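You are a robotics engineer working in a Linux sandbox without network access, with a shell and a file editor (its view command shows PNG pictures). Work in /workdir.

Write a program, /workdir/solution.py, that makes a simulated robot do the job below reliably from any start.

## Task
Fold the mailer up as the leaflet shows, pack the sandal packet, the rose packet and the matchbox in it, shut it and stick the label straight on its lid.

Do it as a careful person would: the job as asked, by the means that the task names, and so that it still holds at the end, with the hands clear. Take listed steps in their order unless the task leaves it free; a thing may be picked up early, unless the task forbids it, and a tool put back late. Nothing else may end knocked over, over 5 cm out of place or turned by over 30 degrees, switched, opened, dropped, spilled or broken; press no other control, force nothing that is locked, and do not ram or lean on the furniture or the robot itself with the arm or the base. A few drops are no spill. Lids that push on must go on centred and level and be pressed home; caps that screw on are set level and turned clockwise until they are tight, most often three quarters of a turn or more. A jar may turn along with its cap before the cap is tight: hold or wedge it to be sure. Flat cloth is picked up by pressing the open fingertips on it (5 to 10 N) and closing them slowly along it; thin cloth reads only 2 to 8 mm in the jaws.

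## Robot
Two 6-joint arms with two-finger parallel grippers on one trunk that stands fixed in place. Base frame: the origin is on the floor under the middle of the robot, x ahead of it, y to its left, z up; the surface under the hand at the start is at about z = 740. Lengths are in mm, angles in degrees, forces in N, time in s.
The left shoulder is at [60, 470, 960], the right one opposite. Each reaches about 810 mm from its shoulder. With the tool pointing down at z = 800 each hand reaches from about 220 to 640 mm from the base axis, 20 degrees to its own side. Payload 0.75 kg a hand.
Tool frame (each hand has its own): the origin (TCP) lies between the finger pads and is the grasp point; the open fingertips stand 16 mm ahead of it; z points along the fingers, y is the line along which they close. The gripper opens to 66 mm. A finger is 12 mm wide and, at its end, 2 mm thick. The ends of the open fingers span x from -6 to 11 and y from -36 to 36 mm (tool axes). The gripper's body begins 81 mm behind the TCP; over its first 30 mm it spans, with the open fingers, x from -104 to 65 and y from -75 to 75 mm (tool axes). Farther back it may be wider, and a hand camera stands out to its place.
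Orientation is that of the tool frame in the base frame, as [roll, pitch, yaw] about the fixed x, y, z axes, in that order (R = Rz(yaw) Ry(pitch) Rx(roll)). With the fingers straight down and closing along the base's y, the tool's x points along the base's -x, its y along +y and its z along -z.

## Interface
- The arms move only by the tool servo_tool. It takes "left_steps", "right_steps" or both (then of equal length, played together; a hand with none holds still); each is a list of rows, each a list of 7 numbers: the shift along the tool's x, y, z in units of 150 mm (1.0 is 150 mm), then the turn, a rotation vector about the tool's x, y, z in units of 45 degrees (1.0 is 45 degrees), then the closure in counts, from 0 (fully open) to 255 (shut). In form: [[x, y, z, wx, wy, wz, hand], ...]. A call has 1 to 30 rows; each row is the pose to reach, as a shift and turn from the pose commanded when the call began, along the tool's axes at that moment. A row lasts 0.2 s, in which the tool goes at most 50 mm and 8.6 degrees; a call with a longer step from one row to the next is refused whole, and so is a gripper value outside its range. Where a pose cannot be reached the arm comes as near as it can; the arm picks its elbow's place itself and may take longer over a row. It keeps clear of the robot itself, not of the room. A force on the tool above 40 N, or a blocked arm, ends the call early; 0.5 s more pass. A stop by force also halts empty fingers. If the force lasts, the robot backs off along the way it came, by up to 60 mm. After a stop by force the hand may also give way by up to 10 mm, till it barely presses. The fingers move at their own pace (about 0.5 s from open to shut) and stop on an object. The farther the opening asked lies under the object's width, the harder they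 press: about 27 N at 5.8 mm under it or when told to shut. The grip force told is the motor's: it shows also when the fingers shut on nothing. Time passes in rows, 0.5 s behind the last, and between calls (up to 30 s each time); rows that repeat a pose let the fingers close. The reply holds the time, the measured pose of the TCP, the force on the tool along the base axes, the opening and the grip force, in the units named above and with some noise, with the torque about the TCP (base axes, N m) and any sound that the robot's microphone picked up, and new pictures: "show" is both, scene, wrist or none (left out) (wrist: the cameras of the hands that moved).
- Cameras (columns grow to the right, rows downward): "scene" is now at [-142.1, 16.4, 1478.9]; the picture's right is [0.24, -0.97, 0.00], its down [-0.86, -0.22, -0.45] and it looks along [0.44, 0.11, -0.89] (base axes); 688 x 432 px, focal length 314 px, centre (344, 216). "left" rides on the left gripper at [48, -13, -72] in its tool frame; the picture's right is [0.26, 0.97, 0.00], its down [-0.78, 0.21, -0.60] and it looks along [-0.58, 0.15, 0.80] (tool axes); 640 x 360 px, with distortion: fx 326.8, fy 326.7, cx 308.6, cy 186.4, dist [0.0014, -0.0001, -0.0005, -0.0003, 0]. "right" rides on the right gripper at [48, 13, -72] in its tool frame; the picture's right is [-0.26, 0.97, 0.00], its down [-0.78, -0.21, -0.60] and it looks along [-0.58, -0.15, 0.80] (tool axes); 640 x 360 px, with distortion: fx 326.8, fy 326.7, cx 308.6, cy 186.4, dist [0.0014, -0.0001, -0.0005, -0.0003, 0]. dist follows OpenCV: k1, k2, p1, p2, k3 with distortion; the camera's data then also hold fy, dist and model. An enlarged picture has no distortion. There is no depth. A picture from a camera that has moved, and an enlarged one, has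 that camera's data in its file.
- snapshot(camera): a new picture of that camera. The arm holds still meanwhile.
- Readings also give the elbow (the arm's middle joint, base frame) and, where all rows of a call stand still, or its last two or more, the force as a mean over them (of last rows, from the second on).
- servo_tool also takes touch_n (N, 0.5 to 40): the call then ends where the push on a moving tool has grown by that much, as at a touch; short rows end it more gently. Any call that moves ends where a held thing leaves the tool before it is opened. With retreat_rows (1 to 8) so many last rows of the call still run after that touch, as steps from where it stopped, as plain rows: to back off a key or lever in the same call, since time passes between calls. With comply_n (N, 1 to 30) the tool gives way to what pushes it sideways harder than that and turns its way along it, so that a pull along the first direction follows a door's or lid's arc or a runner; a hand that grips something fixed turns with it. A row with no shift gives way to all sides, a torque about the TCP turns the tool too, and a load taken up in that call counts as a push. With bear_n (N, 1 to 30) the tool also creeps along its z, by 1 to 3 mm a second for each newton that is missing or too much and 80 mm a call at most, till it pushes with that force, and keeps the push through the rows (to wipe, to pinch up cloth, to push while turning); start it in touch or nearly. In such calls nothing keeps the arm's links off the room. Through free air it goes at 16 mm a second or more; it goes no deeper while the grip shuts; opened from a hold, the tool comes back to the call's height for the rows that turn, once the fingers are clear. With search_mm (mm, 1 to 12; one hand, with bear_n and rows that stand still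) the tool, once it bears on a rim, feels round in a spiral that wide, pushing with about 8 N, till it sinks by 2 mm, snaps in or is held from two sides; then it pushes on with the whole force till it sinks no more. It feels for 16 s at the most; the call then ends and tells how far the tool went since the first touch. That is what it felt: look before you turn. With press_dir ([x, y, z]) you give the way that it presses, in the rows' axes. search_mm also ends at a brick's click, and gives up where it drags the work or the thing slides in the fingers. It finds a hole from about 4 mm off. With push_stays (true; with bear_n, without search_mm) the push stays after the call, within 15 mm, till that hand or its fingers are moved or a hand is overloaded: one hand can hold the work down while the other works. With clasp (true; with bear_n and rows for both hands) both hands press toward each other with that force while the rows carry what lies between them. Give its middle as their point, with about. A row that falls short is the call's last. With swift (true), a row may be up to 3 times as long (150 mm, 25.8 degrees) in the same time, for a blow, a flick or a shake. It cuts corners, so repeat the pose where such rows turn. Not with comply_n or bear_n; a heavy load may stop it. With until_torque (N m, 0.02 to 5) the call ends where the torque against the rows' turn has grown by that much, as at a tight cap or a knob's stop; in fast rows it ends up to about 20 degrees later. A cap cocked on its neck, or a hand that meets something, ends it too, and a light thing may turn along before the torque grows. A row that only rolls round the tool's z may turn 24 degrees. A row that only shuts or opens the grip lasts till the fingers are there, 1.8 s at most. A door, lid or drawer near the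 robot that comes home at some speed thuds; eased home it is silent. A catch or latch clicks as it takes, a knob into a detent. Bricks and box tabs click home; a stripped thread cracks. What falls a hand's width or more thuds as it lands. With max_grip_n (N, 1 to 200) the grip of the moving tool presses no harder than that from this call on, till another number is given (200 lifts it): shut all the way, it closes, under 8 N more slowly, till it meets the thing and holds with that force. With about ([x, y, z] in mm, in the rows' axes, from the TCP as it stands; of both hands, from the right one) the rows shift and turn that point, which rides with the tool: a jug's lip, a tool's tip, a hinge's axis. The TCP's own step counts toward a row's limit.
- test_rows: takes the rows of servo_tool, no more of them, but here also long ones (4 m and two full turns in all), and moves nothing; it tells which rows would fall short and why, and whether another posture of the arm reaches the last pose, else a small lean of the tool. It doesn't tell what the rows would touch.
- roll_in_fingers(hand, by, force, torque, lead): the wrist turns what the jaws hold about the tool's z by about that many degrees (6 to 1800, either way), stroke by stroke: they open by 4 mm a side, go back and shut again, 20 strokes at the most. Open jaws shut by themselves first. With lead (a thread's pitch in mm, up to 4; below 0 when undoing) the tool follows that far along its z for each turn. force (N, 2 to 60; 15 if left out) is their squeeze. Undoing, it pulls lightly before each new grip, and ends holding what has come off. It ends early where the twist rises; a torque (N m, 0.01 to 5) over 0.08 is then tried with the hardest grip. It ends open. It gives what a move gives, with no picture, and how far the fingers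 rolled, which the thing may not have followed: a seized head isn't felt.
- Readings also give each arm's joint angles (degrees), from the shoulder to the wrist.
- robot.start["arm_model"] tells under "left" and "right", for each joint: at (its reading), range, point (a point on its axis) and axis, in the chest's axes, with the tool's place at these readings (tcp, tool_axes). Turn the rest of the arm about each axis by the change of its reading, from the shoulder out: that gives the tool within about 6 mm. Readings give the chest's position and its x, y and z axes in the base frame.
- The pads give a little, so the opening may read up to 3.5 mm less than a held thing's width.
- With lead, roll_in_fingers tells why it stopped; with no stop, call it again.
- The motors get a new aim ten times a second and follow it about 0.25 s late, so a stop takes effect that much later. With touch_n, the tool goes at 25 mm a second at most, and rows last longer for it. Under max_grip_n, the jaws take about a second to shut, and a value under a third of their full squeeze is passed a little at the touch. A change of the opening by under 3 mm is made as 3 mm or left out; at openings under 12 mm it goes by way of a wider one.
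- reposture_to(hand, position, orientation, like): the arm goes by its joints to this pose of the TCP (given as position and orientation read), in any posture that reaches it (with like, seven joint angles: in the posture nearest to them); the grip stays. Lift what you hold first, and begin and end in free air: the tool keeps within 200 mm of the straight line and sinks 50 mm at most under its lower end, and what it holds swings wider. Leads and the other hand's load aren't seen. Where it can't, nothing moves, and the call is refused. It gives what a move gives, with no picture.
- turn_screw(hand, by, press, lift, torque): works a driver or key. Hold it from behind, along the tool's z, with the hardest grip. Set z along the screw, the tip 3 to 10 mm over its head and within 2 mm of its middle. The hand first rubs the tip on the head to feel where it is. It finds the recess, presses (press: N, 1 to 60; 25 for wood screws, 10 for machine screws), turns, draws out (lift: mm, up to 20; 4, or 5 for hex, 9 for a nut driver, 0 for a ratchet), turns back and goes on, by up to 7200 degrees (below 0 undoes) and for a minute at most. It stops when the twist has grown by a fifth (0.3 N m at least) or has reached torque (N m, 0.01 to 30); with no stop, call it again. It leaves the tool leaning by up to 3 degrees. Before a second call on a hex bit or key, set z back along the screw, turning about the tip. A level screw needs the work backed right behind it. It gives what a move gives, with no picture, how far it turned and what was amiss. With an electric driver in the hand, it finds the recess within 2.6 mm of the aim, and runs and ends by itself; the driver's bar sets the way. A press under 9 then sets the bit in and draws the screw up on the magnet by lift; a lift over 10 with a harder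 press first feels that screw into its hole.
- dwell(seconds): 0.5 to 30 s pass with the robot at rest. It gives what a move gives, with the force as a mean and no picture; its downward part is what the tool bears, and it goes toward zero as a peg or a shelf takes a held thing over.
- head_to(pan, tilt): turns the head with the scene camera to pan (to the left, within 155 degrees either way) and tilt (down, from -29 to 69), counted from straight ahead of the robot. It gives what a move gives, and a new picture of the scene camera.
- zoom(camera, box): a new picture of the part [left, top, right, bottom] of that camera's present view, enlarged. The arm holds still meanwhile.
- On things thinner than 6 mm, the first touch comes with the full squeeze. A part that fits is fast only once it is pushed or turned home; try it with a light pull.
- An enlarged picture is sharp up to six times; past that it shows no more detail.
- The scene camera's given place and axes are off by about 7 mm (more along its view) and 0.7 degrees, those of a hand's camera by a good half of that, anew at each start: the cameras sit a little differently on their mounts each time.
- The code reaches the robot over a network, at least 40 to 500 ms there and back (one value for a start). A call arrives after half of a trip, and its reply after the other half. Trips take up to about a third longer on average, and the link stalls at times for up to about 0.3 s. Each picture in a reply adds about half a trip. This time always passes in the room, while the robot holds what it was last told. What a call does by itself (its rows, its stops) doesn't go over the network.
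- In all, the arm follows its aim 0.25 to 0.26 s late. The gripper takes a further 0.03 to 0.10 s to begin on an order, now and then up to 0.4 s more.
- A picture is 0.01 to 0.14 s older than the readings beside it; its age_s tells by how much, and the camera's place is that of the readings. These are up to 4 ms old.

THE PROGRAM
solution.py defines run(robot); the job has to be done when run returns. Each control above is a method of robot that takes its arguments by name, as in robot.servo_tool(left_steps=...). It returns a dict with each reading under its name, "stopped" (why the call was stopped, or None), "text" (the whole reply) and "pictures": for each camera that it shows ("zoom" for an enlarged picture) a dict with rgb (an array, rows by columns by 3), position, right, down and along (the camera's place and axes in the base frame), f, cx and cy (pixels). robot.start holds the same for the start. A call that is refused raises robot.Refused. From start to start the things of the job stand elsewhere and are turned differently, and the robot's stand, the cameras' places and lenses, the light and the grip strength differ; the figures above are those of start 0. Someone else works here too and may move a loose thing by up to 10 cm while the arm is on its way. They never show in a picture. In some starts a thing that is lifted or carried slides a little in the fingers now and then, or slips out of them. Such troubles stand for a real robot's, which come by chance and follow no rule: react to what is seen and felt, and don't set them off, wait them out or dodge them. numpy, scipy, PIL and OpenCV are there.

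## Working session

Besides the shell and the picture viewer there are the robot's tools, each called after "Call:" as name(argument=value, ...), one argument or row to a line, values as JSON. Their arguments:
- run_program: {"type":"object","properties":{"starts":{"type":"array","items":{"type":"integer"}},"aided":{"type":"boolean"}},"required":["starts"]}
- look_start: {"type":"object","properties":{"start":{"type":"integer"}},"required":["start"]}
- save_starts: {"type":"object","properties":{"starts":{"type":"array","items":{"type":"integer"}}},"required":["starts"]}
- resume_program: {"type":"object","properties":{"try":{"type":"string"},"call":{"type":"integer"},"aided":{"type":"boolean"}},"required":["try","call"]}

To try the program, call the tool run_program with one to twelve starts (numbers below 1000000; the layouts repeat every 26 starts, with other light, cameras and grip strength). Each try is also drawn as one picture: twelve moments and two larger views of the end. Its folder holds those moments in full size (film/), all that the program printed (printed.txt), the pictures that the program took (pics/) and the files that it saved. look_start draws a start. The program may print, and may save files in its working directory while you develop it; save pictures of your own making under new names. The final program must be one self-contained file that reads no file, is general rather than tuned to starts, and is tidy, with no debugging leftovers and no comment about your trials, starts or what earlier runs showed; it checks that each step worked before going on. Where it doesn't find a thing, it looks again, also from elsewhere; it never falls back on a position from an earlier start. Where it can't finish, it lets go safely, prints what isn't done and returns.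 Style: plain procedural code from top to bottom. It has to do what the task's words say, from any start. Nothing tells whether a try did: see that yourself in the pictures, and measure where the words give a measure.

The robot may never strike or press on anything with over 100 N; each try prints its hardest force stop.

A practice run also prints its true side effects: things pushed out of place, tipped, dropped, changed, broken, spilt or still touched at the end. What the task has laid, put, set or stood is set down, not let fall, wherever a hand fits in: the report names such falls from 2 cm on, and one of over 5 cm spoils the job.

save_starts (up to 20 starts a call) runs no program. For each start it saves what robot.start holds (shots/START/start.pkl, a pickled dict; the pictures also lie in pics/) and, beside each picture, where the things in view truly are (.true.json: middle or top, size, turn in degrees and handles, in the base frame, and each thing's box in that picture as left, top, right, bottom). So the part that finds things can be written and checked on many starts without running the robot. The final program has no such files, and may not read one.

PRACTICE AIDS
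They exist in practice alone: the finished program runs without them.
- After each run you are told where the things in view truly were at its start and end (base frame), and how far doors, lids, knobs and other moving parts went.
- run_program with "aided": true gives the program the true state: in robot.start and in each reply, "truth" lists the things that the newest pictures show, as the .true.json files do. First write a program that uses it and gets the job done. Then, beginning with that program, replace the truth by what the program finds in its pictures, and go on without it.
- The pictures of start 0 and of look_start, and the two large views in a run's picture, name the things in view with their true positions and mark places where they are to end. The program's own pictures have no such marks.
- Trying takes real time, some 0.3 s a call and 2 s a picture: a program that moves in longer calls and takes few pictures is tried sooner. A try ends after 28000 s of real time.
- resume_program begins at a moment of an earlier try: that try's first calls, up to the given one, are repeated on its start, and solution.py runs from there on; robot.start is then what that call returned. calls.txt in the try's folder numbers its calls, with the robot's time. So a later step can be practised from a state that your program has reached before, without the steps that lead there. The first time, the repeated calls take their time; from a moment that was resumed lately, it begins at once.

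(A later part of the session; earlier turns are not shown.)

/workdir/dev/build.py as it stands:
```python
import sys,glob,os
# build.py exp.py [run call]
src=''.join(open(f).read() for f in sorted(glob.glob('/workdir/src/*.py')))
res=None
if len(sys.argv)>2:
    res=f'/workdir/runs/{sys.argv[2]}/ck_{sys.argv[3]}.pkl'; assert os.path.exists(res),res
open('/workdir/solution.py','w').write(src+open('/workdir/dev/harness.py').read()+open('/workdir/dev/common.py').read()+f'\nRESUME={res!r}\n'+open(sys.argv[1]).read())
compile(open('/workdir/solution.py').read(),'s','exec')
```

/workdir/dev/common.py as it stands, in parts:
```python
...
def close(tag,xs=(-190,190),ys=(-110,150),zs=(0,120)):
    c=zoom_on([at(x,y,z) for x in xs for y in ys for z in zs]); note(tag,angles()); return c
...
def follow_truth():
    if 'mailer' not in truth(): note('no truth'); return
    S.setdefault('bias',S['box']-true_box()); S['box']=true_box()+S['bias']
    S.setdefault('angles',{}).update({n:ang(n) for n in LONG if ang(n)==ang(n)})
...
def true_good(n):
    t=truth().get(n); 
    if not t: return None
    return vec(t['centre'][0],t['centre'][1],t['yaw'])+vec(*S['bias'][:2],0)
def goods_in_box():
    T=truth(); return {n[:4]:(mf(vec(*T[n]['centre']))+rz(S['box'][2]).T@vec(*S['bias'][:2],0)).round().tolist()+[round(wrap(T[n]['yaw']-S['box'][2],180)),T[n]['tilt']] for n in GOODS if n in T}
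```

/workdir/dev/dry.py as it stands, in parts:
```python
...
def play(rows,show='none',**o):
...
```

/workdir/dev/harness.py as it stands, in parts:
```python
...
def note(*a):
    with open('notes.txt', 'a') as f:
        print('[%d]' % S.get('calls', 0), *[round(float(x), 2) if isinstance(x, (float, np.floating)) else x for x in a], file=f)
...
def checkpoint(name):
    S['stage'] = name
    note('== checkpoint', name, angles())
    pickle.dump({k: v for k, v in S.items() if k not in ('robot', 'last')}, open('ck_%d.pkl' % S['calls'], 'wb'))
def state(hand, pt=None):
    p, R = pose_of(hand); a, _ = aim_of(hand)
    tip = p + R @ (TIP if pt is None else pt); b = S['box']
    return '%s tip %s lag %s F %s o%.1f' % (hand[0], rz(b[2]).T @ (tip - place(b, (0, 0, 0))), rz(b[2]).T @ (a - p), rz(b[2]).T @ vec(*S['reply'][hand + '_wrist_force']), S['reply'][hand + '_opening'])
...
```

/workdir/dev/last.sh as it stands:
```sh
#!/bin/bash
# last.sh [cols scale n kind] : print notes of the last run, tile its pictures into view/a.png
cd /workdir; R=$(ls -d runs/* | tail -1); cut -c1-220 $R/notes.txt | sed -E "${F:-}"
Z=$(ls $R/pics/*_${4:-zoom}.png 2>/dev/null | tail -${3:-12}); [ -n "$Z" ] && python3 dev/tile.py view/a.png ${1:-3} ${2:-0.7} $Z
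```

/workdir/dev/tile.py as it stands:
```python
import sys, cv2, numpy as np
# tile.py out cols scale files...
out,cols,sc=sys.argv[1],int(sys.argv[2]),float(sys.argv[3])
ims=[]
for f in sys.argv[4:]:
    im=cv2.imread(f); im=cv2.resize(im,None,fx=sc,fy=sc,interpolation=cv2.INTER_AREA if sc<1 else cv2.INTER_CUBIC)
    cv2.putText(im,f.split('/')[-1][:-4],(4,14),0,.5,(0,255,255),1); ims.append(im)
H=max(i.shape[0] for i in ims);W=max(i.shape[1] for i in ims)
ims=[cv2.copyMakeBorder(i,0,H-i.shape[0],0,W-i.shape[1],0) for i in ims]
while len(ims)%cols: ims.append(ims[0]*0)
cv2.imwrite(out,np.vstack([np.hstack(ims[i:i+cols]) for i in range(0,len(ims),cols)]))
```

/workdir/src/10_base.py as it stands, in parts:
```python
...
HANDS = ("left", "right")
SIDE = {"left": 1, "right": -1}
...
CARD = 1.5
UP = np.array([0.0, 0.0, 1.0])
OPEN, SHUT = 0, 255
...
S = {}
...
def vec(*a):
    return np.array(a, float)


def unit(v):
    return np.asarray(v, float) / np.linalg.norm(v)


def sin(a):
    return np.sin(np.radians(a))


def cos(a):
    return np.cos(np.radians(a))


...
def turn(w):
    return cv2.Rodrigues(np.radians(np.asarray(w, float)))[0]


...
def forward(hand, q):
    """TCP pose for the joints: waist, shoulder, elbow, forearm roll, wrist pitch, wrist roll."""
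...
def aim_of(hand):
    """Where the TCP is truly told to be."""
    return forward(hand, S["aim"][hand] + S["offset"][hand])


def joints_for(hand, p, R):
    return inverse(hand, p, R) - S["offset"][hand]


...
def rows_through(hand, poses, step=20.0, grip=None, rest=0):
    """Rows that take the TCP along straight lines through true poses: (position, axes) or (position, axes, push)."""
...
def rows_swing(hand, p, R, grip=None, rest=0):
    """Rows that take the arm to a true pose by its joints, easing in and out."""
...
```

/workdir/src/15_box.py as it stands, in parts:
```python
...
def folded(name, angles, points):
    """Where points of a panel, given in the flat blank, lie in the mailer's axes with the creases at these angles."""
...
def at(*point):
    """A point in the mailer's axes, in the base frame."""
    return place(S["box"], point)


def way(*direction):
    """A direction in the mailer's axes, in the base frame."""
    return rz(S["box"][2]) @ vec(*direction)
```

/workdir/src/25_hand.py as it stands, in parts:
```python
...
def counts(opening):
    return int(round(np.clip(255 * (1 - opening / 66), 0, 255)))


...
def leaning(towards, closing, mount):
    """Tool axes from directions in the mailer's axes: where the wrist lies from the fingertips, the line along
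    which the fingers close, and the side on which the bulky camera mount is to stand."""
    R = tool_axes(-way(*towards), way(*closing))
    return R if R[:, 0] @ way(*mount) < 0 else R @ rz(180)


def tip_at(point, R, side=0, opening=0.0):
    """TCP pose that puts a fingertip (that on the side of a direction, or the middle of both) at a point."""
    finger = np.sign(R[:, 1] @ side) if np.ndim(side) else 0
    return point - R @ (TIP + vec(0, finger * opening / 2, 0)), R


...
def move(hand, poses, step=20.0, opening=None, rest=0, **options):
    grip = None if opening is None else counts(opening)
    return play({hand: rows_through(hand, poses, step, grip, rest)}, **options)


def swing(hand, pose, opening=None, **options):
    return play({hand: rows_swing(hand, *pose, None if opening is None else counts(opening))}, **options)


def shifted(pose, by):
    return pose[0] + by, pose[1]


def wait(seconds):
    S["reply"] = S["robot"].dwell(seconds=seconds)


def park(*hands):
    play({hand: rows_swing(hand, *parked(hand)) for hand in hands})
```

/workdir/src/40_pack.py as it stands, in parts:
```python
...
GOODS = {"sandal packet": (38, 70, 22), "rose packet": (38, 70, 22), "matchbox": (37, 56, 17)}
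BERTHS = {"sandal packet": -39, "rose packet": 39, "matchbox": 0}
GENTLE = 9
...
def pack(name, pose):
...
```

```bash
cd /workdir && dev/last.sh 3 0.6 6 zoom
```

```text
[222] goods [353, -23, 741] y-95 t0 tR=87 wR=0
[226] sandal packet r tip [227.7 142.2   4.8] lag [-0.3  1.9  2.7] F [-2.8  4.3  5.5] o37.1 7.3
[231] sandal packet r tip [-38.1   2.8   5.7] lag [-0.9  1.2  3.3] F [-1.8  1.5  3.1] o37.1
[234] sandal packet [352, -19, 741] y-96 t0 F=89 B=89 eLF=89 eLB=89 oL=89 tL=87 iL=92 lid=0 tuck=0 wL=0
[234] {'sand': [-38.0, -2.0, 13.0, -2, 0], 'rose': [236.0, 244.0, 11.0, 9, 0], 'matc': [240.0, 58.0, 8.0, -8, 0]}
[239] rose packet r tip [237.8 241.6   3.6] lag [-2.1  2.4  3.9] F [0.6 0.8 3.8] o37.1 7.4
[244] rose packet r tip [39.7  2.9  7.7] lag [-0.7  1.1  1.3] F [-0.6  0.7  2.2] o37.1
[247] rose packet [348, -26, 741] y-95 t0 F=89 B=89 eRF=89 eRB=89 oR=89 tR=87 iR=92 lid=0 tuck=0 wR=0
[247] {'sand': [-32.0, -5.0, 13.0, 0, 0], 'rose': [41.0, 7.0, 13.0, 0, 0], 'matc': [240.0, 58.0, 8.0, -8, 0]}
[256] matchbox r tip [266.8 -24.    6.6] lag [0.6 2.8 0.9] F [-1.   1.1  1.8] o0.0 5.9
[261] matchbox r tip [1.3 3.  7.5] lag [-1.3  1.   1.5] F [-2.1  0.9  2.9] o0.0
[264] matchbox [350, -24, 741] y-95 t0 F=89 B=89 oL=89 oR=89 tL=87 tR=87 iL=92 iR=92 lid=0 tuck=0
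[264] {'sand': [-49.0, -3.0, 13.0, -5, 0], 'rose': [50.0, 9.0, 13.0, 7, 0], 'matc': [240.0, 58.0, 8.0, -8, 0]}
[267] packed [350, -24, 741] y-95 t0 tR=87 wR=0
[267] {'sand': [-50.0, 0.0, 13.0, -5, 0], 'rose': [49.0, 12.0, 13.0, 7, 0], 'matc': [239.0, 61.0, 8.0, -8, 0]}
[267] == checkpoint packed [350, -24, 741] y-95 t0 tR=87 wR=0
```

View /workdir/view/a.png

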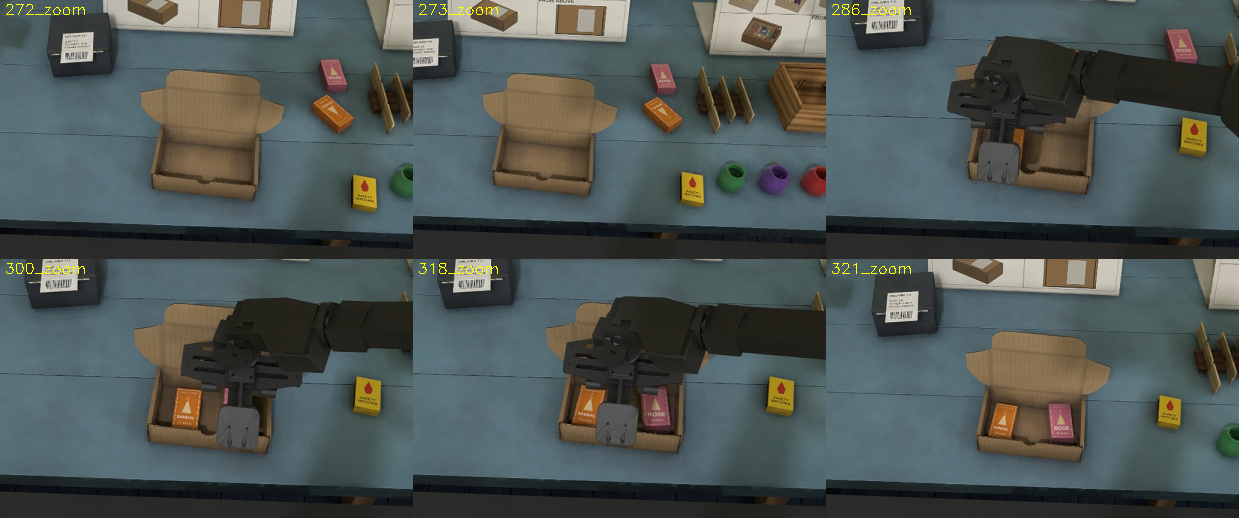

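```bash
cd /workdir
cat > src/50_shut.py <<'E'


# ---------------------------------------------------------------- the lid

def crease_wings(last=135):
    """Push the edges of both wings towards each other with the backs of the fingers, and on round past square."""
    def pose(hand, wing, out=0.0, back=0.0):
        s = -SIDE[hand]
        past = np.clip((wing - 70) / 40, 0, 1)
        x, y, _ = folded(hand + " wing", {**S["angles"], hand + " wing": wing}, (s * (117.5 - 11 * past), 172, 0))
        R = leaning((0.33 * s, -0.1, 1), (s, 0.2 * (1 - past), 0), (0, -1, 0))
        return tip_at(at(x + s * (3.5 + out), y - 11 * past + back, 106), R)

    def both(poses, step, rest=0, **options):
        play({hand: rows_through(hand, [pose(hand, *p) for p in poses], step, SHUT, rest) for hand in HANDS}, **options)

    play({hand: rows_swing(hand, *pose(hand, 0, 45, 4), SHUT) for hand in HANDS}, max_grip_n=200)
    both([(0, 8, 4)], 10, 2)
    for part in ([(0, 2, 2), (10, -2), (25, -2)], [(40, -1), (55, 0), (70, 0)], [(w,) for w in np.linspace(80, last, 6)]):
        both(part, 4, 1)
        note(state('left'), state('right')); close('wings', zs=(0, 200))
    wait(8)
    both([(110,), (90, 5), (70, 20), (70, 70)], 10)


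def tuck_pose(lid, tuck, lift=0.0):
    """The right hand's pose for bearing on the tuck flap: on its edge at first, on its face when it is bent further."""
    past = np.clip((tuck - 55) / 35, 0, 1)
    spot = folded("tuck", {**S["angles"], "lid": lid, "tuck": tuck}, (10, 241 - 13 * past, 0))
    rise = 40 + lid / 4
    R = leaning((0, -cos(rise), sin(rise)), (1, 0, 0), (0, 1, 0))
    return tip_at(at(*(spot + vec(0, 14, -4.5) * (1 - past) + UP * (lift + 4))), R)


def crease_tuck(last=135):
    """Push the tuck flap's edge down and on round past square."""
    swing("right", shifted(tuck_pose(0, 0, 30), way(0, -40, 0)), 24)
    move("right", [tuck_pose(0, 0, 10)], step=10, rest=2)
    for part in ([(0, 0, 2), (0, 10, -2), (0, 25, -2)], [(0, 40, -1), (0, 55), (0, 70)], [(0, t) for t in np.linspace(80, last, 6)]):
        move("right", [tuck_pose(*p) for p in part], step=4, rest=1)
        note(state('right')); close('tuck', zs=(0, 200))
    wait(8)
E
sed -i 's/"sandal packet": -39, "rose packet": 39/"sandal packet": -36, "rose packet": 36/' src/40_pack.py
cat > dev/e20.py <<'E'
def experiment():
    S['watch']=['lid','tuck']; S['angles'].update(front=89,back=89)
    close('goods',xs=(-100,330),ys=(-110,280))
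    pack('matchbox',true_good('matchbox') if 'DRY' not in globals() else vec(392,-267,-102))
    move('right',[shifted(aim_of('right'),way(200,-10,20))],step=30); close('packed',zs=(0,200)); follow_truth(); note(goods_in_box()); checkpoint('packed')
    crease_wings(); park('left'); close('wings',zs=(0,200)); follow_truth(); checkpoint('wings')
    S['watch']=[]
    crease_tuck(); checkpoint('tuck held')
    move('right',[tuck_pose(0,110),tuck_pose(0,90,5),shifted(tuck_pose(0,80,20),way(0,-50,0))],step=10); park('right'); close('tuck',zs=(0,200)); follow_truth(); checkpoint('tuck')
E
python3 dev/build.py dev/e20.py 046_start13 267 && python3 dev/dry.py
```

```text
pick:938<pack:960<experiment:5 right pots -9.0 finger
pick:939<pack:960<experiment:5 right pots -9.0 finger
pick:941<pack:960<experiment:5 right pots -5.5 finger
crease_wings:994<experiment:7 left joint5 -1.8 [-38.  25.  96. -16.  45. 173.]
both:992<crease_wings:995<experiment:7 left joint5 0.2 [-39.  26.  95. -15.  46. 171.]
both:992<crease_wings:1000<experiment:7 left joint5 0.4 [-41.  19. 106. -16.  41. 171.]
dry run done
```

```bash
cd /workdir && sed -i 's/R = leaning((0.33 \* s, -0.1, 1), (s, 0.2 \* (1 - past), 0), (0, -1, 0))/R = leaning((0.33 * s, -0.08, 1), (s, 0, 0), (0, -1, 0))/' src/50_shut.py && python3 dev/build.py dev/e20.py 046_start13 267 && python3 dev/dry.py
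```

```text
pick:938<pack:960<experiment:5 right pots -9.0 finger
pick:939<pack:960<experiment:5 right pots -9.0 finger
pick:941<pack:960<experiment:5 right pots -5.5 finger
dry run done
```

Call:
resume_program(
  try="046_start13",
  call=267,
  aided=true,
)

```text
start 13: the program ran to its end; ended at 808 s after 39 calls; force stops 0; side effects: none; picture: runs/047_start13/film.png
truly, at the start (base frame, mm): mailer middle [345.0, -61.0, 741.0], turned -97.0 degrees; sandal packet middle [479.0, -261.0, 751.0], turned 126.0 degrees; mailer inside top [349.0, -62.0, 742.0], turned -97.0 degrees; rose packet middle [578.0, -277.0, 751.0], turned -85.0 degrees; matchbox middle [311.0, -288.0, 748.0], turned -100.0 degrees; label middle [575.0, 231.0, 815.0], turned -82.0 degrees; mailer right inner wall middle [326.0, -222.0, 741.0], turned to 0.0 degrees (shut 90.0, open 0.0); mailer right wall top middle [329.0, -197.0, 741.0], turned to -0.0 degrees (shut 90.0, open 0.0); mailer right outer wall middle [332.0, -170.0, 741.0], turned to -0.0 degrees (shut 90.0, open 0.0); mailer right back ear middle [405.0, -174.0, 741.0], turned to 0.0 degrees (shut 90.0, open 0.0); green pot middle [330.0, -360.0, 762.0], turned -90.0 degrees; mailer right front ear middle [260.0, -157.0, 741.0], turned to -0.0 degrees (shut 90.0, open 0.0); mailer right lid wing middle [483.0, -173.0, 741.0], turned to 0.0 degrees (shut 90.0, open 0.0); mailer back wall middle [419.0, -70.0, 741.0], turned to -0.0 degrees (shut 90.0, open 0.0); mailer front wall middle [271.0, -52.0, 741.0], turned to 0.0 degrees (shut 90.0, open 0.0); mailer left front ear middle [284.0, 52.0, 741.0], turned to -0.0 degrees (shut 90.0, open 0.0)
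truly, at the end (base frame, mm): mailer middle [380.0, 25.0, 741.0], turned -103.0 degrees; sandal packet middle [381.0, 75.0, 753.0], turned -106.0 degrees; mailer inside top [384.0, 24.0, 742.0], turned -103.0 degrees; rose packet middle [371.0, -25.0, 753.0], turned -93.0 degrees; matchbox middle [375.0, 23.0, 751.0], turned -101.0 degrees; label middle [575.0, 231.0, 815.0], turned -82.0 degrees; purple pot middle [330.0, -436.0, 762.0], turned -90.0 degrees; green pot middle [330.0, -360.0, 762.0], turned -90.0 degrees; red pot middle [330.0, -512.0, 762.0], turned -90.0 degrees; yellow pot middle [330.0, -588.0, 762.0], turned -90.0 degrees; short divider middle [515.0, -395.0, 761.0], turned 0.0 degrees; short divider middle [515.0, -431.0, 761.0], turned 0.0 degrees; long divider middle [515.0, -359.0, 761.0], turned 0.0 degrees; mailer left lid wing middle [422.0, 106.0, 835.0], turned to 53.9 degrees (shut 90.0, open 0.0); gift box middle [515.0, -590.0, 777.0], turned -90.0 degrees; mailer right lid wing middle [393.0, -75.0, 839.0], turned to 3.6 degrees (shut 90.0, open 0.0)
truly, parts that move: mailer right inner wall turns from 90 (shut) to 0 (open) degrees: 0 at the start, 0 to 91.9 on the way, 91.9 at the end; mailer right wall top turns from 90 (shut) to 0 (open) degrees: -0 at the start, -0 to 87.2 on the way, 87.2 at the end; mailer right outer wall turns from 90 (shut) to 0 (open) degrees: -0 at the start, -0 to 89.4 on the way, 89.4 at the end; mailer right back ear turns from 90 (shut) to 0 (open) degrees: 0 at the start, 0 to 0 on the way, 0 at the end; mailer right front ear turns from 90 (shut) to 0 (open) degrees: -0 at the start, -0 to 89.4 on the way, 89.4 at the end; mailer right lid wing turns from 90 (shut) to 0 (open) degrees: 0 at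 the start, 0 to 9.3 on the way, 3.6 at the end; mailer back wall turns from 90 (shut) to 0 (open) degrees: -0 at the start, -0 to 91.6 on the way, 91.6 at the end; mailer front wall turns from 90 (shut) to 0 (open) degrees: 0 at the start, 0 to 89.4 on the way, 89.4 at the end
```

```bash
cd /workdir && dev/last.sh 3 0.6 9 zoom
```

```text
[268] goods [350, -24, 741] y-95 t0 tR=87 wR=0
[272] matchbox r tip [240.2  59.4   6.3] lag [-1.2  1.4  1.1] F [-2.6  1.1  3.8] o36.5 7.0
[277] matchbox r tip [1.1 2.2 7.8] lag [-1.1  1.8  1.2] F [ 8.6 -3.3  5.3] o36.5
[281] packed [350, -24, 741] y-95 t0 F=89 B=89 oR=89 tR=87 iR=92 lid=0 tuck=0 wR=0
[281] {'sand': [-50.0, -0.0, 13.0, -5, 0], 'rose': [51.0, 12.0, 13.0, 9, 0], 'matc': [3.0, 4.0, 10.0, 0, 0]}
[281] == checkpoint packed [350, -24, 741] y-95 t0 F=89 B=89 oR=89 tR=87 iR=92 lid=0 tuck=0 wR=0
[284] l tip [-120.2   39.2  104.3] lag [ 4.5 -2.8  1.7] F [ 4.9 10.6 -2.7] o0.0 r tip [119.7  38.1 104.9] lag [-4.  -1.8  1.1] F [-5.5  8.7 -2.9] o0.0
[285] wings [348, -23, 741] y-95 t0 oL=89 oR=89 tL=87 tR=87 iL=92 iR=92 lid=3 tuck=0 wL=3 wR=3
[286] l tip [-96.8  14.8 106.6] lag [ 1.2  0.8 -0.6] F [-7.6 -6.9  1.5] o0.0 r tip [ 97.4  15.5 106. ] lag [-1.6  0.1 -0. ] F [ 7.9 -6.1 -0.4] o0.0
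[287] wings [350, 5, 741] y-105 t0 oL=89 oR=89 tL=87 tR=87 iL=92 iR=92 lid=0 tuck=0 wL=104 wR=9
[288] l tip [-61.7  20.5 107.2] lag [-0.2  0.2 -1.2] F [-6.7 -6.2  0.3] o0.0 r tip [ 62.6  19.1 105.5] lag [-0.7  1.5  0.5] F [ 8.9 -5.6 -0.1] o0.0
[289] wings [356, 21, 741] y-105 t0 B=90 oR=89 tL=87 tR=87 iL=92 iR=92 lid=-1 tuck=0 wL=67 wR=4
[293] wings [356, 21, 741] y-105 t0 F=89 B=90 eRF=89 oR=89 tR=87 iR=92 lid=0 tuck=0 wR=4
[293] == checkpoint wings [356, 21, 741] y-105 t0 F=89 B=90 eRF=89 oR=89 tR=87 iR=92 lid=0 tuck=0 wR=4
[297] r tip [ 10.   48.8 187.3] lag [ 0.1 -1.4 -2.6] F [-14.    0.6   5.7] o24.0
[298] tuck [354, 30, 741] y-101 t0 F=89 B=90 oR=89 tL=87 tR=87 iR=92 lid=7 tuck=1 wL=66 wR=4
[299] r tip [  8.   21.9 166.7] lag [ 1.9  2.  -4. ] F [ 1.1 -2.3  7.2] o24.2
[300] tuck [384, 27, 741] y-102 t0 F=89 B=92 oR=89 tL=88 tR=87 iR=92 lid=26 tuck=12 wL=66 wR=4
[301] r tip [  9.2  30.5 136. ] lag [ 0.8 -1.3 -4.8] F [-3.8  0.   7.6] o24.2
[302] tuck [384, 27, 741] y-102 t0 F=89 B=92 oR=89 tL=98 tR=87 iR=92 lid=31 tuck=29 wL=63 wR=4
[303] == checkpoint tuck held [384, 27, 741] y-102 t0 F=89 B=92 oR=89 tL=98 tR=87 iR=92 lid=32 tuck=29 wL=55 wR=4
[306] tuck [380, 25, 741] y-103 t0 wL=54 wR=4
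[306] == checkpoint tuck [380, 25, 741] y-103 t0 wL=54 wR=4
```

View /workdir/view/a.png

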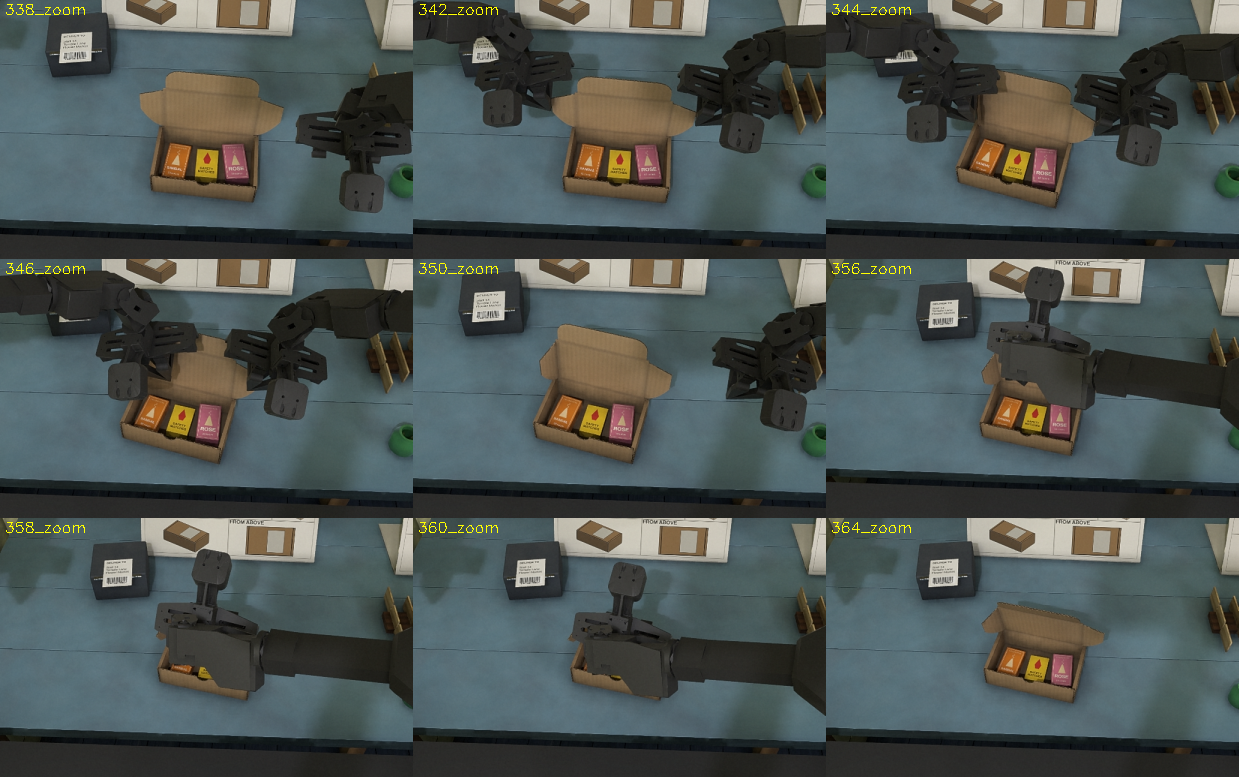

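```bash
cd /workdir
cat > src/50_shut.py <<'E'


# ---------------------------------------------------------------- the lid

def on_lid(x, along, lid=0.0):
    """A point in the lid's plane, so far from its hinge, in the mailer's axes."""
    return folded("lid", {**S["angles"], "lid": lid}, (x, 99 + along, CARD / 2))


def hold_lid(x, along, towards, mount, force):
    """Pinch the upright lid with the right hand and press the mailer to the table by it."""
    R = leaning(towards, (0, 1, 0), mount)
    pose = tip_at(at(*on_lid(x, along)), R)
    swing("right", shifted(pose, -R[:, 2] * 90), 34, max_grip_n=200)
    move("right", [pose], step=12, rest=2)
    move("right", [pose], opening=0, rest=3)
    move("right", [(*pose, -UP * force)], step=4, rest=1)
    note(state("right"))


def withdraw(hand, opening, distance):
    """Ease off, open, and draw the fingers straight back."""
    pose = aim_of(hand)
    move(hand, [pose], step=4)
    move(hand, [pose], opening=opening, rest=2, max_grip_n=200)
    move(hand, [shifted(pose, -pose[1][:, 2] * distance)], step=15)


def crease_wing(hand, last=146):
    """Sweep a wing of the held lid in with the closed fingertips, far past square."""
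    s = -SIDE[hand]

    def pose(wing, off=0.0, up=0.0):
        spot = folded(hand + " wing", {**S["angles"], "lid": 0, hand + " wing": wing}, (s * 106, 171, -4 - off))
        R = leaning((s * 0.5, -0.4 * np.clip((wing - 60) / 80, 0, 1), 1), (0, 1, 0), (-s, 0, 0))
        return tip_at(at(*spot) + UP * up, R)

    swing(hand, shifted(pose(0, 22), way(s * 50, 0, 30)), 0, max_grip_n=200)
    move(hand, [pose(0, 22), pose(0, 5)], step=10)
    for part in (np.linspace(0, 75, 6), np.linspace(90, last, 5)):
        move(hand, [pose(w) for w in part], step=6, rest=1)
        note(state(hand)); close('wing', zs=(0, 200))
    wait(8)
    move(hand, [pose(w) for w in (130, 110, 90)] + [pose(75, 10), pose(75, 60, 30)], step=12)


def crease_tuck():
    """Roll the tuck flap down the lid's inside with one finger of the left hand, and pinch it there."""
    R, front = leaning((-0.35, 0, 1), (0, 1, 0), (1, 0, 0)), way(0, -1, 0)

    def row(tuck, off=0.0):
        spot = folded("tuck", {**S["angles"], "lid": 0, "tuck": tuck}, (5, 228, -1.5 - off - 5 * cos(min(tuck, 90))))
        opening = np.clip(on_lid(0, 80)[1] + 3 - spot[1], 0, 44) if tuck > 90 else 44
        return joints_for("left", *tip_at(at(*spot), R, front, opening)), counts(opening), np.zeros(3)

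    start = forward("left", row(0, 14)[0] + S["offset"]["left"])
    swing("left", shifted(start, way(-60, 0, 45)), 44, max_grip_n=200)
    move("left", [shifted(start, UP * 25), start], step=12)
    play({"left": [row(0, 7)] + [row(t) for t in np.linspace(0, 90, 13)]})
    note(state("left")); close('tuck', zs=(0, 200))
    play({"left": [row(t) for t in np.linspace(96, 135, 8)] + [row(135)] * 2})
    note(state("left")); close('tuck', zs=(0, 200))
    move("left", [tip_at(at(*on_lid(5, 72)) + front * 2, R)], step=3, opening=0, rest=6, max_grip_n=8)
    note(state("left")); close('tuck', zs=(0, 200))
E
cat > dev/e21.py <<'E'
def experiment():
    S['watch']=['lid','tuck','left wing','right wing']; S['angles'].update(front=89,back=89)
    hold_lid(20,84,(0.65,0,1),(1,0,0),10); close('held',zs=(0,200)); follow_truth()
    crease_wing('left'); close('wing',zs=(0,200)); withdraw('right',30,90); follow_truth(); checkpoint('left wing')
    S['angles']['left wing']=87
    hold_lid(60,82,(1,0,0.35),(0,0,1),4); checkpoint('side hold')
    crease_tuck(); checkpoint('tuck')
    withdraw('right',24,90)
    move('left',[(*aim_of('left'),-UP*8)],step=4,rest=1); S['angles']['tuck']=170
    crease_wing('right'); close('wing',zs=(0,200)); checkpoint('right wing')
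    park('right'); withdraw('left',44,80); park('left'); close('creased',zs=(0,200)); follow_truth(); checkpoint('creased')
E
python3 dev/build.py dev/e21.py 047_start13 281 && python3 dev/dry.py
```

```text
crease_tuck:1035<experiment:8 left joint2 -9.2 [-49.  64.  11. -11.  92.  46.]
crease_tuck:1036<experiment:8 left joint2 -9.2 [-50.  63.  11. -11.  92.  45.]
crease_wing:1016<experiment:11 hands -18.1 d405 d405
crease_wing:1018<experiment:11 hands -23.0 d405 d405
crease_wing:1021<experiment:11 hands -14.9 d405 d405
dry run done
```

```bash
cd /workdir && python3 - <<'E'
s=open('src/50_shut.py').read()
s=s.replace("R, front = leaning((-0.35, 0, 1), (0, 1, 0), (1, 0, 0)), way(0, -1, 0)","R, front = leaning((-0.5, 0, 1), (0, 1, 0), (-1, 0, 0)), way(0, -1, 0)")
s=s.replace("(5, 228, -1.5","(-10, 228, -1.5").replace("on_lid(5, 72)","on_lid(-10, 72)")
s=s.replace("opening = np.clip(on_lid(0, 80)[1] + 3 - spot[1], 0, 44) if tuck > 90 else 44","opening = max(0, on_lid(0, 80)[1] + np.interp(tuck, (90, 135), (9, 4)) - spot[1])")
s=s.replace("way(-60, 0, 45)), 44,","way(-60, 0, 45)), 0,")
open('src/50_shut.py','w').write(s)
E
python3 dev/build.py dev/e21.py 047_start13 281 && python3 dev/dry.py
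```

```text
dry run done
```

Call:
resume_program(
  try="047_start13",
  call=281,
  aided=true,
)

```text
start 13: the program ran to its end; ended at 852 s after 49 calls; force stops 0; side effects: none; picture: runs/048_start13/film.png
truly, at the start (base frame, mm): mailer middle [345.0, -61.0, 741.0], turned -97.0 degrees; sandal packet middle [479.0, -261.0, 751.0], turned 126.0 degrees; mailer inside top [349.0, -62.0, 742.0], turned -97.0 degrees; rose packet middle [578.0, -277.0, 751.0], turned -85.0 degrees; matchbox middle [311.0, -288.0, 748.0], turned -100.0 degrees; label middle [575.0, 231.0, 815.0], turned -82.0 degrees; mailer right inner wall middle [326.0, -222.0, 741.0], turned to 0.0 degrees (shut 90.0, open 0.0); mailer right wall top middle [329.0, -197.0, 741.0], turned to -0.0 degrees (shut 90.0, open 0.0); mailer right outer wall middle [332.0, -170.0, 741.0], turned to -0.0 degrees (shut 90.0, open 0.0); mailer right back ear middle [405.0, -174.0, 741.0], turned to 0.0 degrees (shut 90.0, open 0.0); green pot middle [330.0, -360.0, 762.0], turned -90.0 degrees; mailer right front ear middle [260.0, -157.0, 741.0], turned to -0.0 degrees (shut 90.0, open 0.0); mailer right lid wing middle [483.0, -173.0, 741.0], turned to 0.0 degrees (shut 90.0, open 0.0); mailer back wall middle [419.0, -70.0, 741.0], turned to -0.0 degrees (shut 90.0, open 0.0); mailer front wall middle [271.0, -52.0, 741.0], turned to 0.0 degrees (shut 90.0, open 0.0); mailer left front ear middle [284.0, 52.0, 741.0], turned to -0.0 degrees (shut 90.0, open 0.0)
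truly, at the end (base frame, mm): mailer middle [357.0, -22.0, 741.0], turned -110.0 degrees; sandal packet middle [383.0, 6.0, 753.0], turned -110.0 degrees; mailer inside top [361.0, -23.0, 742.0], turned -110.0 degrees; rose packet middle [352.0, -80.0, 753.0], turned -110.0 degrees; matchbox middle [373.0, -43.0, 750.0], turned -110.0 degrees; label middle [575.0, 231.0, 815.0], turned -82.0 degrees; purple pot middle [330.0, -436.0, 762.0], turned -90.0 degrees; green pot middle [330.0, -360.0, 762.0], turned -90.0 degrees; red pot middle [330.0, -512.0, 762.0], turned -90.0 degrees; yellow pot middle [330.0, -588.0, 762.0], turned -90.0 degrees; short divider middle [515.0, -431.0, 761.0], turned 0.0 degrees; short divider middle [515.0, -395.0, 761.0], turned 0.0 degrees; mailer right lid wing middle [349.0, -120.0, 834.0], turned to -1.3 degrees (shut 90.0, open 0.0); long divider middle [515.0, -359.0, 761.0], turned 0.0 degrees; gift box middle [515.0, -590.0, 777.0], turned -90.0 degrees; mailer right wall top middle [329.0, -101.0, 789.0], turned to 87.8 degrees (shut 90.0, open 0.0)
truly, parts that move: mailer right inner wall turns from 90 (shut) to 0 (open) degrees: 0 at the start, 0 to 92 on the way, 91.9 at the end; mailer right wall top turns from 90 (shut) to 0 (open) degrees: -0 at the start, -0 to 87.8 on the way, 87.8 at the end; mailer right outer wall turns from 90 (shut) to 0 (open) degrees: -0 at the start, -0 to 89.4 on the way, 89.4 at the end; mailer right back ear turns from 90 (shut) to 0 (open) degrees: 0 at the start, 0 to 0 on the way, 0 at the end; mailer right front ear turns from 90 (shut) to 0 (open) degrees: -0 at the start, -0 to 89.4 on the way, 89.4 at the end; mailer right lid wing turns from 90 (shut) to 0 (open) degrees: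 0 at the start, -7.6 to 8.5 on the way, -1.3 at the end; mailer back wall turns from 90 (shut) to 0 (open) degrees: -0 at the start, -0 to 90.8 on the way, 89.5 at the end; mailer front wall turns from 90 (shut) to 0 (open) degrees: 0 at the start, 0 to 89.5 on the way, 89.5 at the end
```

```bash
cd /workdir && F='s/ (oL|oR|tL|tR|iL|iR|eLF|eRF|eLB|eRB)=[0-9-]+//g' dev/last.sh 4 0.5 12 zoom
```

```text
[286] r tip [ 18.5  50.5 133.7] lag [ 1.5  2.8 -0.9] F [-5.6  3.2 16.4] o1.0
[287] held [351, -23, 741] y-95 t0 F=89 B=90 lid=1 tuck=0 wL=0 wR=0
[290] l tip [-94.9  28.5 120.9] lag [ 5.1 -3.4 -0.2] F [ 6.4 10.9 -1.6] o0.0
[291] wing [350, -23, 741] y-95 t0 B=91 lid=1 tuck=0 wL=60 wR=0
[292] l tip [-57.6  29.5 121.5] lag [ 0.2  1.6 -0.8] F [-7.8 -6.6  1. ] o0.0
[293] wing [350, -24, 741] y-95 t0 B=91 lid=0 tuck=0 wL=144 wR=0
[296] wing [350, -24, 741] y-95 t0 F=89 B=91 lid=0 tuck=0 wL=87 wR=0
[299] == checkpoint left wing [351, -25, 741] y-94 t0 lid=0 tuck=0 wL=87 wR=0
[303] r tip [ 59.7  49.7 130. ] lag [0.3 1.2 0.7] F [-3.2  3.2  8.3] o1.0
[303] == checkpoint side hold [351, -24, 741] y-94 t0 B=90 lid=0 tuck=0 wL=87 wR=0
[306] l tip [-13.2  45.3 158.2] lag [ 3.4 -4.8 -8.1] F [0.8 3.6 7.9] o38.6
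[307] tuck [349, -25, 741] y-93 t0 B=91 lid=2 tuck=67 wL=87 wR=0
[308] l tip [ -9.9  46.9 148.8] lag [  0.4  -5.2 -20.3] F [-9.1 -6.6 17.2] o27.5
[309] tuck [351, -27, 743] y-95 t3 B=90 lid=4 tuck=94 wL=87 wR=0
[310] l tip [ -4.3  53.1 146.9] lag [ -5.   -3.9 -25.7] F [-9.9 -9.3 17.3] o18.6
[311] tuck [353, -32, 755] y-97 t16 B=90 lid=18 tuck=95 wL=87 wR=0
[311] == checkpoint tuck [353, -32, 755] y-97 t16 B=90 lid=18 tuck=95 wL=87 wR=0
[318] r tip [ 99.8  36.3 122.2] lag [-10.  -11.   -1.5] F [-4.3 12.  -3. ] o0.0
[319] wing [368, -41, 743] y-99 t2 B=90 lid=24 tuck=168 wL=87 wR=8
[320] r tip [ 58.2  31.2 120.4] lag [-0.8 -0.   0.3] F [ 7.6 -4.4  1. ] o0.0
[321] wing [366, -23, 769] y-111 t34 F=90 lid=62 tuck=161 wL=88 wR=-6
[324] wing [367, -23, 770] y-110 t35 F=90 B=90 lid=64 tuck=160 wL=88 wR=-8
[324] == checkpoint right wing [367, -23, 770] y-110 t35 F=90 B=90 lid=64 tuck=160 wL=88 wR=-8
[330] creased [357, -22, 741] y-110 t0 wR=-1
[330] == checkpoint creased [357, -22, 741] y-110 t0 wR=-1
```

View /workdir/view/a.png

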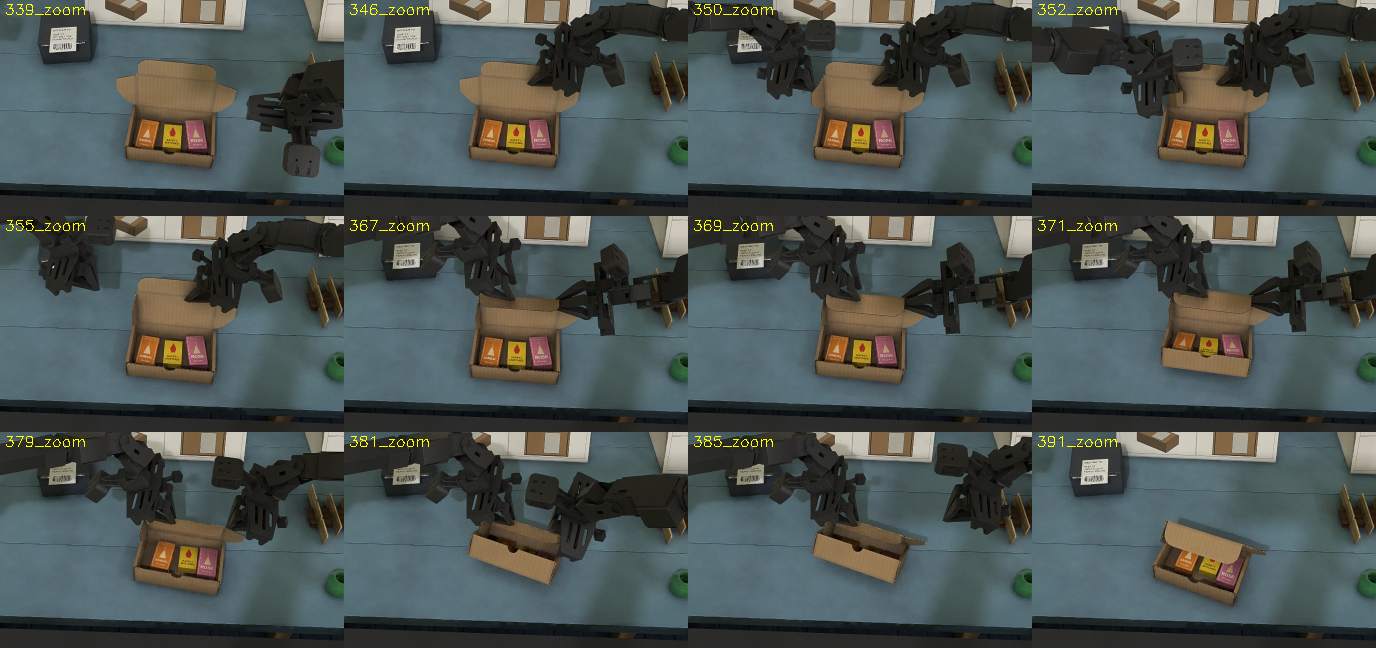

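```bash
cd /workdir
python3 - <<'E'
s=open('src/50_shut.py').read()
s=s.replace("def on_lid(x, along, lid=0.0):","HELD_LID = -7\n\n\ndef on_lid(x, along, lid=HELD_LID):")
s=s.replace('''    move("right", [pose], step=12, rest=2)
    move("right", [pose], opening=0, rest=3)
    move("right", [(*pose, -UP * force)], step=4, rest=1)
''','''    move("right", [pose], step=12, rest=2)
    move("right", [pose], opening=0, rest=3)
    pose = tip_at(at(*on_lid(x, along)), turn(way(1, 0, 0) * HELD_LID) @ R)
    move("right", [pose, (*pose, lid_push(force))], step=4, rest=1)
''').replace('''    pose = tip_at(at(*on_lid(x, along)), R)
    swing("right"''','''    pose = tip_at(at(*on_lid(x, along, -3)), R)
    swing("right"''')
s=s.replace('def hold_lid(','''def lid_push(force):
    return way(*unit(on_lid(0, 0) - on_lid(0, 50))) * force


def hold_lid(''')
s=s.replace('"lid": 0,','"lid": HELD_LID,')
s=s.replace("R, front = leaning((-0.5, 0, 1)","R, front = leaning((-0.6, 0.05, 1)")
s=s.replace("on_lid(0, 80)[1] + np.interp(tuck, (90, 135), (9, 4))","on_lid(0, 80)[1] + np.interp(tuck, (90, 135), (10, 4))")
open('src/50_shut.py','w').write(s)
s=open('dev/e21.py').read()
s=s.replace("hold_lid(60,82,(1,0,0.35),(0,0,1),4)","hold_lid(79,70,(1,0,0.35),(0,0,1),6)").replace("-UP*8","lid_push(8)").replace("back=89)","back=89,lid=-7)")
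open('dev/e21.py','w').write(s)
E
python3 dev/build.py dev/e21.py 047_start13 281 && python3 dev/dry.py
```

```text
crease_tuck:1048<experiment:8 left tuck -1.3 bar
experiment:10 left tuck -1.3 bar
dry run done
```

Call:
resume_program(
  try="047_start13",
  call=281,
  aided=true,
)

```text
start 13: the program ran to its end; ended at 854 s after 50 calls; force stops 0; side effects: none; picture: runs/049_start13/film.png
truly, at the start (base frame, mm): mailer middle [345.0, -61.0, 741.0], turned -97.0 degrees; sandal packet middle [479.0, -261.0, 751.0], turned 126.0 degrees; mailer inside top [349.0, -62.0, 742.0], turned -97.0 degrees; rose packet middle [578.0, -277.0, 751.0], turned -85.0 degrees; matchbox middle [311.0, -288.0, 748.0], turned -100.0 degrees; label middle [575.0, 231.0, 815.0], turned -82.0 degrees; mailer right inner wall middle [326.0, -222.0, 741.0], turned to 0.0 degrees (shut 90.0, open 0.0); mailer right wall top middle [329.0, -197.0, 741.0], turned to -0.0 degrees (shut 90.0, open 0.0); mailer right outer wall middle [332.0, -170.0, 741.0], turned to -0.0 degrees (shut 90.0, open 0.0); mailer right back ear middle [405.0, -174.0, 741.0], turned to 0.0 degrees (shut 90.0, open 0.0); green pot middle [330.0, -360.0, 762.0], turned -90.0 degrees; mailer right front ear middle [260.0, -157.0, 741.0], turned to -0.0 degrees (shut 90.0, open 0.0); mailer right lid wing middle [483.0, -173.0, 741.0], turned to 0.0 degrees (shut 90.0, open 0.0); mailer back wall middle [419.0, -70.0, 741.0], turned to -0.0 degrees (shut 90.0, open 0.0); mailer front wall middle [271.0, -52.0, 741.0], turned to 0.0 degrees (shut 90.0, open 0.0); mailer left front ear middle [284.0, 52.0, 741.0], turned to -0.0 degrees (shut 90.0, open 0.0)
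truly, at the end (base frame, mm): mailer middle [338.0, -37.0, 741.0], turned -81.0 degrees; sandal packet middle [333.0, 14.0, 753.0], turned -86.0 degrees; mailer inside top [342.0, -36.0, 742.0], turned -81.0 degrees; rose packet middle [357.0, -86.0, 753.0], turned -71.0 degrees; matchbox middle [343.0, -38.0, 750.0], turned -80.0 degrees; label middle [575.0, 231.0, 815.0], turned -82.0 degrees; purple pot middle [330.0, -436.0, 762.0], turned -90.0 degrees; green pot middle [330.0, -360.0, 762.0], turned -90.0 degrees; red pot middle [330.0, -512.0, 762.0], turned -90.0 degrees; yellow pot middle [330.0, -588.0, 762.0], turned -90.0 degrees; short divider middle [515.0, -431.0, 761.0], turned 0.0 degrees; short divider middle [515.0, -395.0, 761.0], turned 0.0 degrees; long divider middle [515.0, -359.0, 761.0], turned 0.0 degrees; mailer right lid wing middle [382.0, -107.0, 840.0], turned to 94.9 degrees (shut 90.0, open 0.0); mailer right wall top middle [351.0, -120.0, 789.0], turned to 87.2 degrees (shut 90.0, open 0.0); gift box middle [515.0, -590.0, 777.0], turned -90.0 degrees
truly, parts that move: mailer right inner wall turns from 90 (shut) to 0 (open) degrees: 0 at the start, 0 to 91.9 on the way, 91.9 at the end; mailer right wall top turns from 90 (shut) to 0 (open) degrees: -0 at the start, -0 to 87.2 on the way, 87.2 at the end; mailer right outer wall turns from 90 (shut) to 0 (open) degrees: -0 at the start, -0 to 89.4 on the way, 89.4 at the end; mailer right back ear turns from 90 (shut) to 0 (open) degrees: 0 at the start, 0 to 0 on the way, 0 at the end; mailer right front ear turns from 90 (shut) to 0 (open) degrees: -0 at the start, -0 to -0 on the way, -0 at the end; mailer right lid wing turns from 90 (shut) to 0 (open) degrees: 0 at the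 start, -0.2 to 159.9 on the way, 94.9 at the end; mailer back wall turns from 90 (shut) to 0 (open) degrees: -0 at the start, -0 to 90.8 on the way, 90.1 at the end; mailer front wall turns from 90 (shut) to 0 (open) degrees: 0 at the start, 0 to 89.4 on the way, 89.4 at the end
```

```bash
cd /workdir && F='s/ (oL|oR|tL|tR|iL|iR|eLF|eRF|eLB|eRB)=[0-9-]+//g' dev/last.sh 4 0.5 8 zoom
```

```text
[286] r tip [ 22.   63.3 132.8] lag [-2.1  0.3 -0.8] F [-0.2  2.3 16. ] o1.0
[287] held [353, -26, 741] y-95 t0 F=89 B=90 lid=-6 tuck=0 wL=0 wR=0
[290] l tip [-95.4  37.5 123.8] lag [ 5.5 -3.5 -0.5] F [ 7.3 11.7 -2.5] o0.0
[291] wing [353, -26, 741] y-95 t0 B=91 lid=-7 tuck=0 wL=62 wR=0
[292] l tip [-57.1  38.7 123.3] lag [-0.3  1.5 -0.7] F [-7.4 -6.2  2.3] o0.0
[293] wing [353, -26, 741] y-95 t0 B=91 lid=-7 tuck=0 wL=145 wR=0
[296] wing [352, -26, 741] y-95 t0 B=91 lid=-7 tuck=0 wL=87 wR=0
[299] == checkpoint left wing [353, -26, 741] y-95 t0 lid=-1 tuck=0 wL=87 wR=0
[304] r tip [ 80.5  56.3 116.4] lag [-1.5  3.   1.8] F [ 0.7 -0.9 10.2] o1.3
[304] == checkpoint side hold [350, -27, 741] y-95 t0 B=90 lid=-6 tuck=0 wL=87 wR=0
[307] l tip [-14.3  61.4 159.3] lag [ 5.  -9.1 -6.9] F [3.  7.5 6.5] o37.4
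[308] tuck [339, -33, 741] y-88 t0 F=89 B=90 lid=-6 tuck=31 wL=87 wR=6
[309] l tip [-11.7  53.3 131.7] lag [ 2.1 -2.1 -1.8] F [-0.2  1.1  4.3] o26.2
[310] tuck [329, -41, 741] y-81 t0 B=90 lid=-6 tuck=23 wL=87 wR=14
[311] l tip [ -9.1  58.9 120.9] lag [-0.8 -1.3 -0.6] F [-5.1 -6.5  0.4] o0.0
[312] tuck [330, -40, 741] y-82 t0 B=90 lid=-7 tuck=13 wL=87 wR=13
[312] == checkpoint tuck [330, -40, 741] y-82 t0 B=90 lid=-7 tuck=13 wL=87 wR=13
[319] r tip [ 93.9  36.5 123.2] lag [-4.  -2.4  0.2] F [-5.3  8.6 -3.2] o0.0
[320] wing [335, -35, 741] y-86 t0 B=90 lid=-1 tuck=19 wL=87 wR=69
[321] r tip [ 58.8  37.6 120.9] lag [-1.3  2.5  1.7] F [ 8.1 -5.7  1.7] o0.0
[322] wing [340, -37, 741] y-83 t0 B=90 lid=-1 tuck=16 wL=87 wR=158
[325] wing [341, -37, 741] y-82 t0 B=90 lid=-1 tuck=16 wL=87 wR=95
[325] == checkpoint right wing [341, -37, 741] y-82 t0 B=90 lid=-1 tuck=16 wL=87 wR=95
[331] creased [338, -37, 741] y-81 t0 wR=95
[331] == checkpoint creased [338, -37, 741] y-81 t0 wR=95
```

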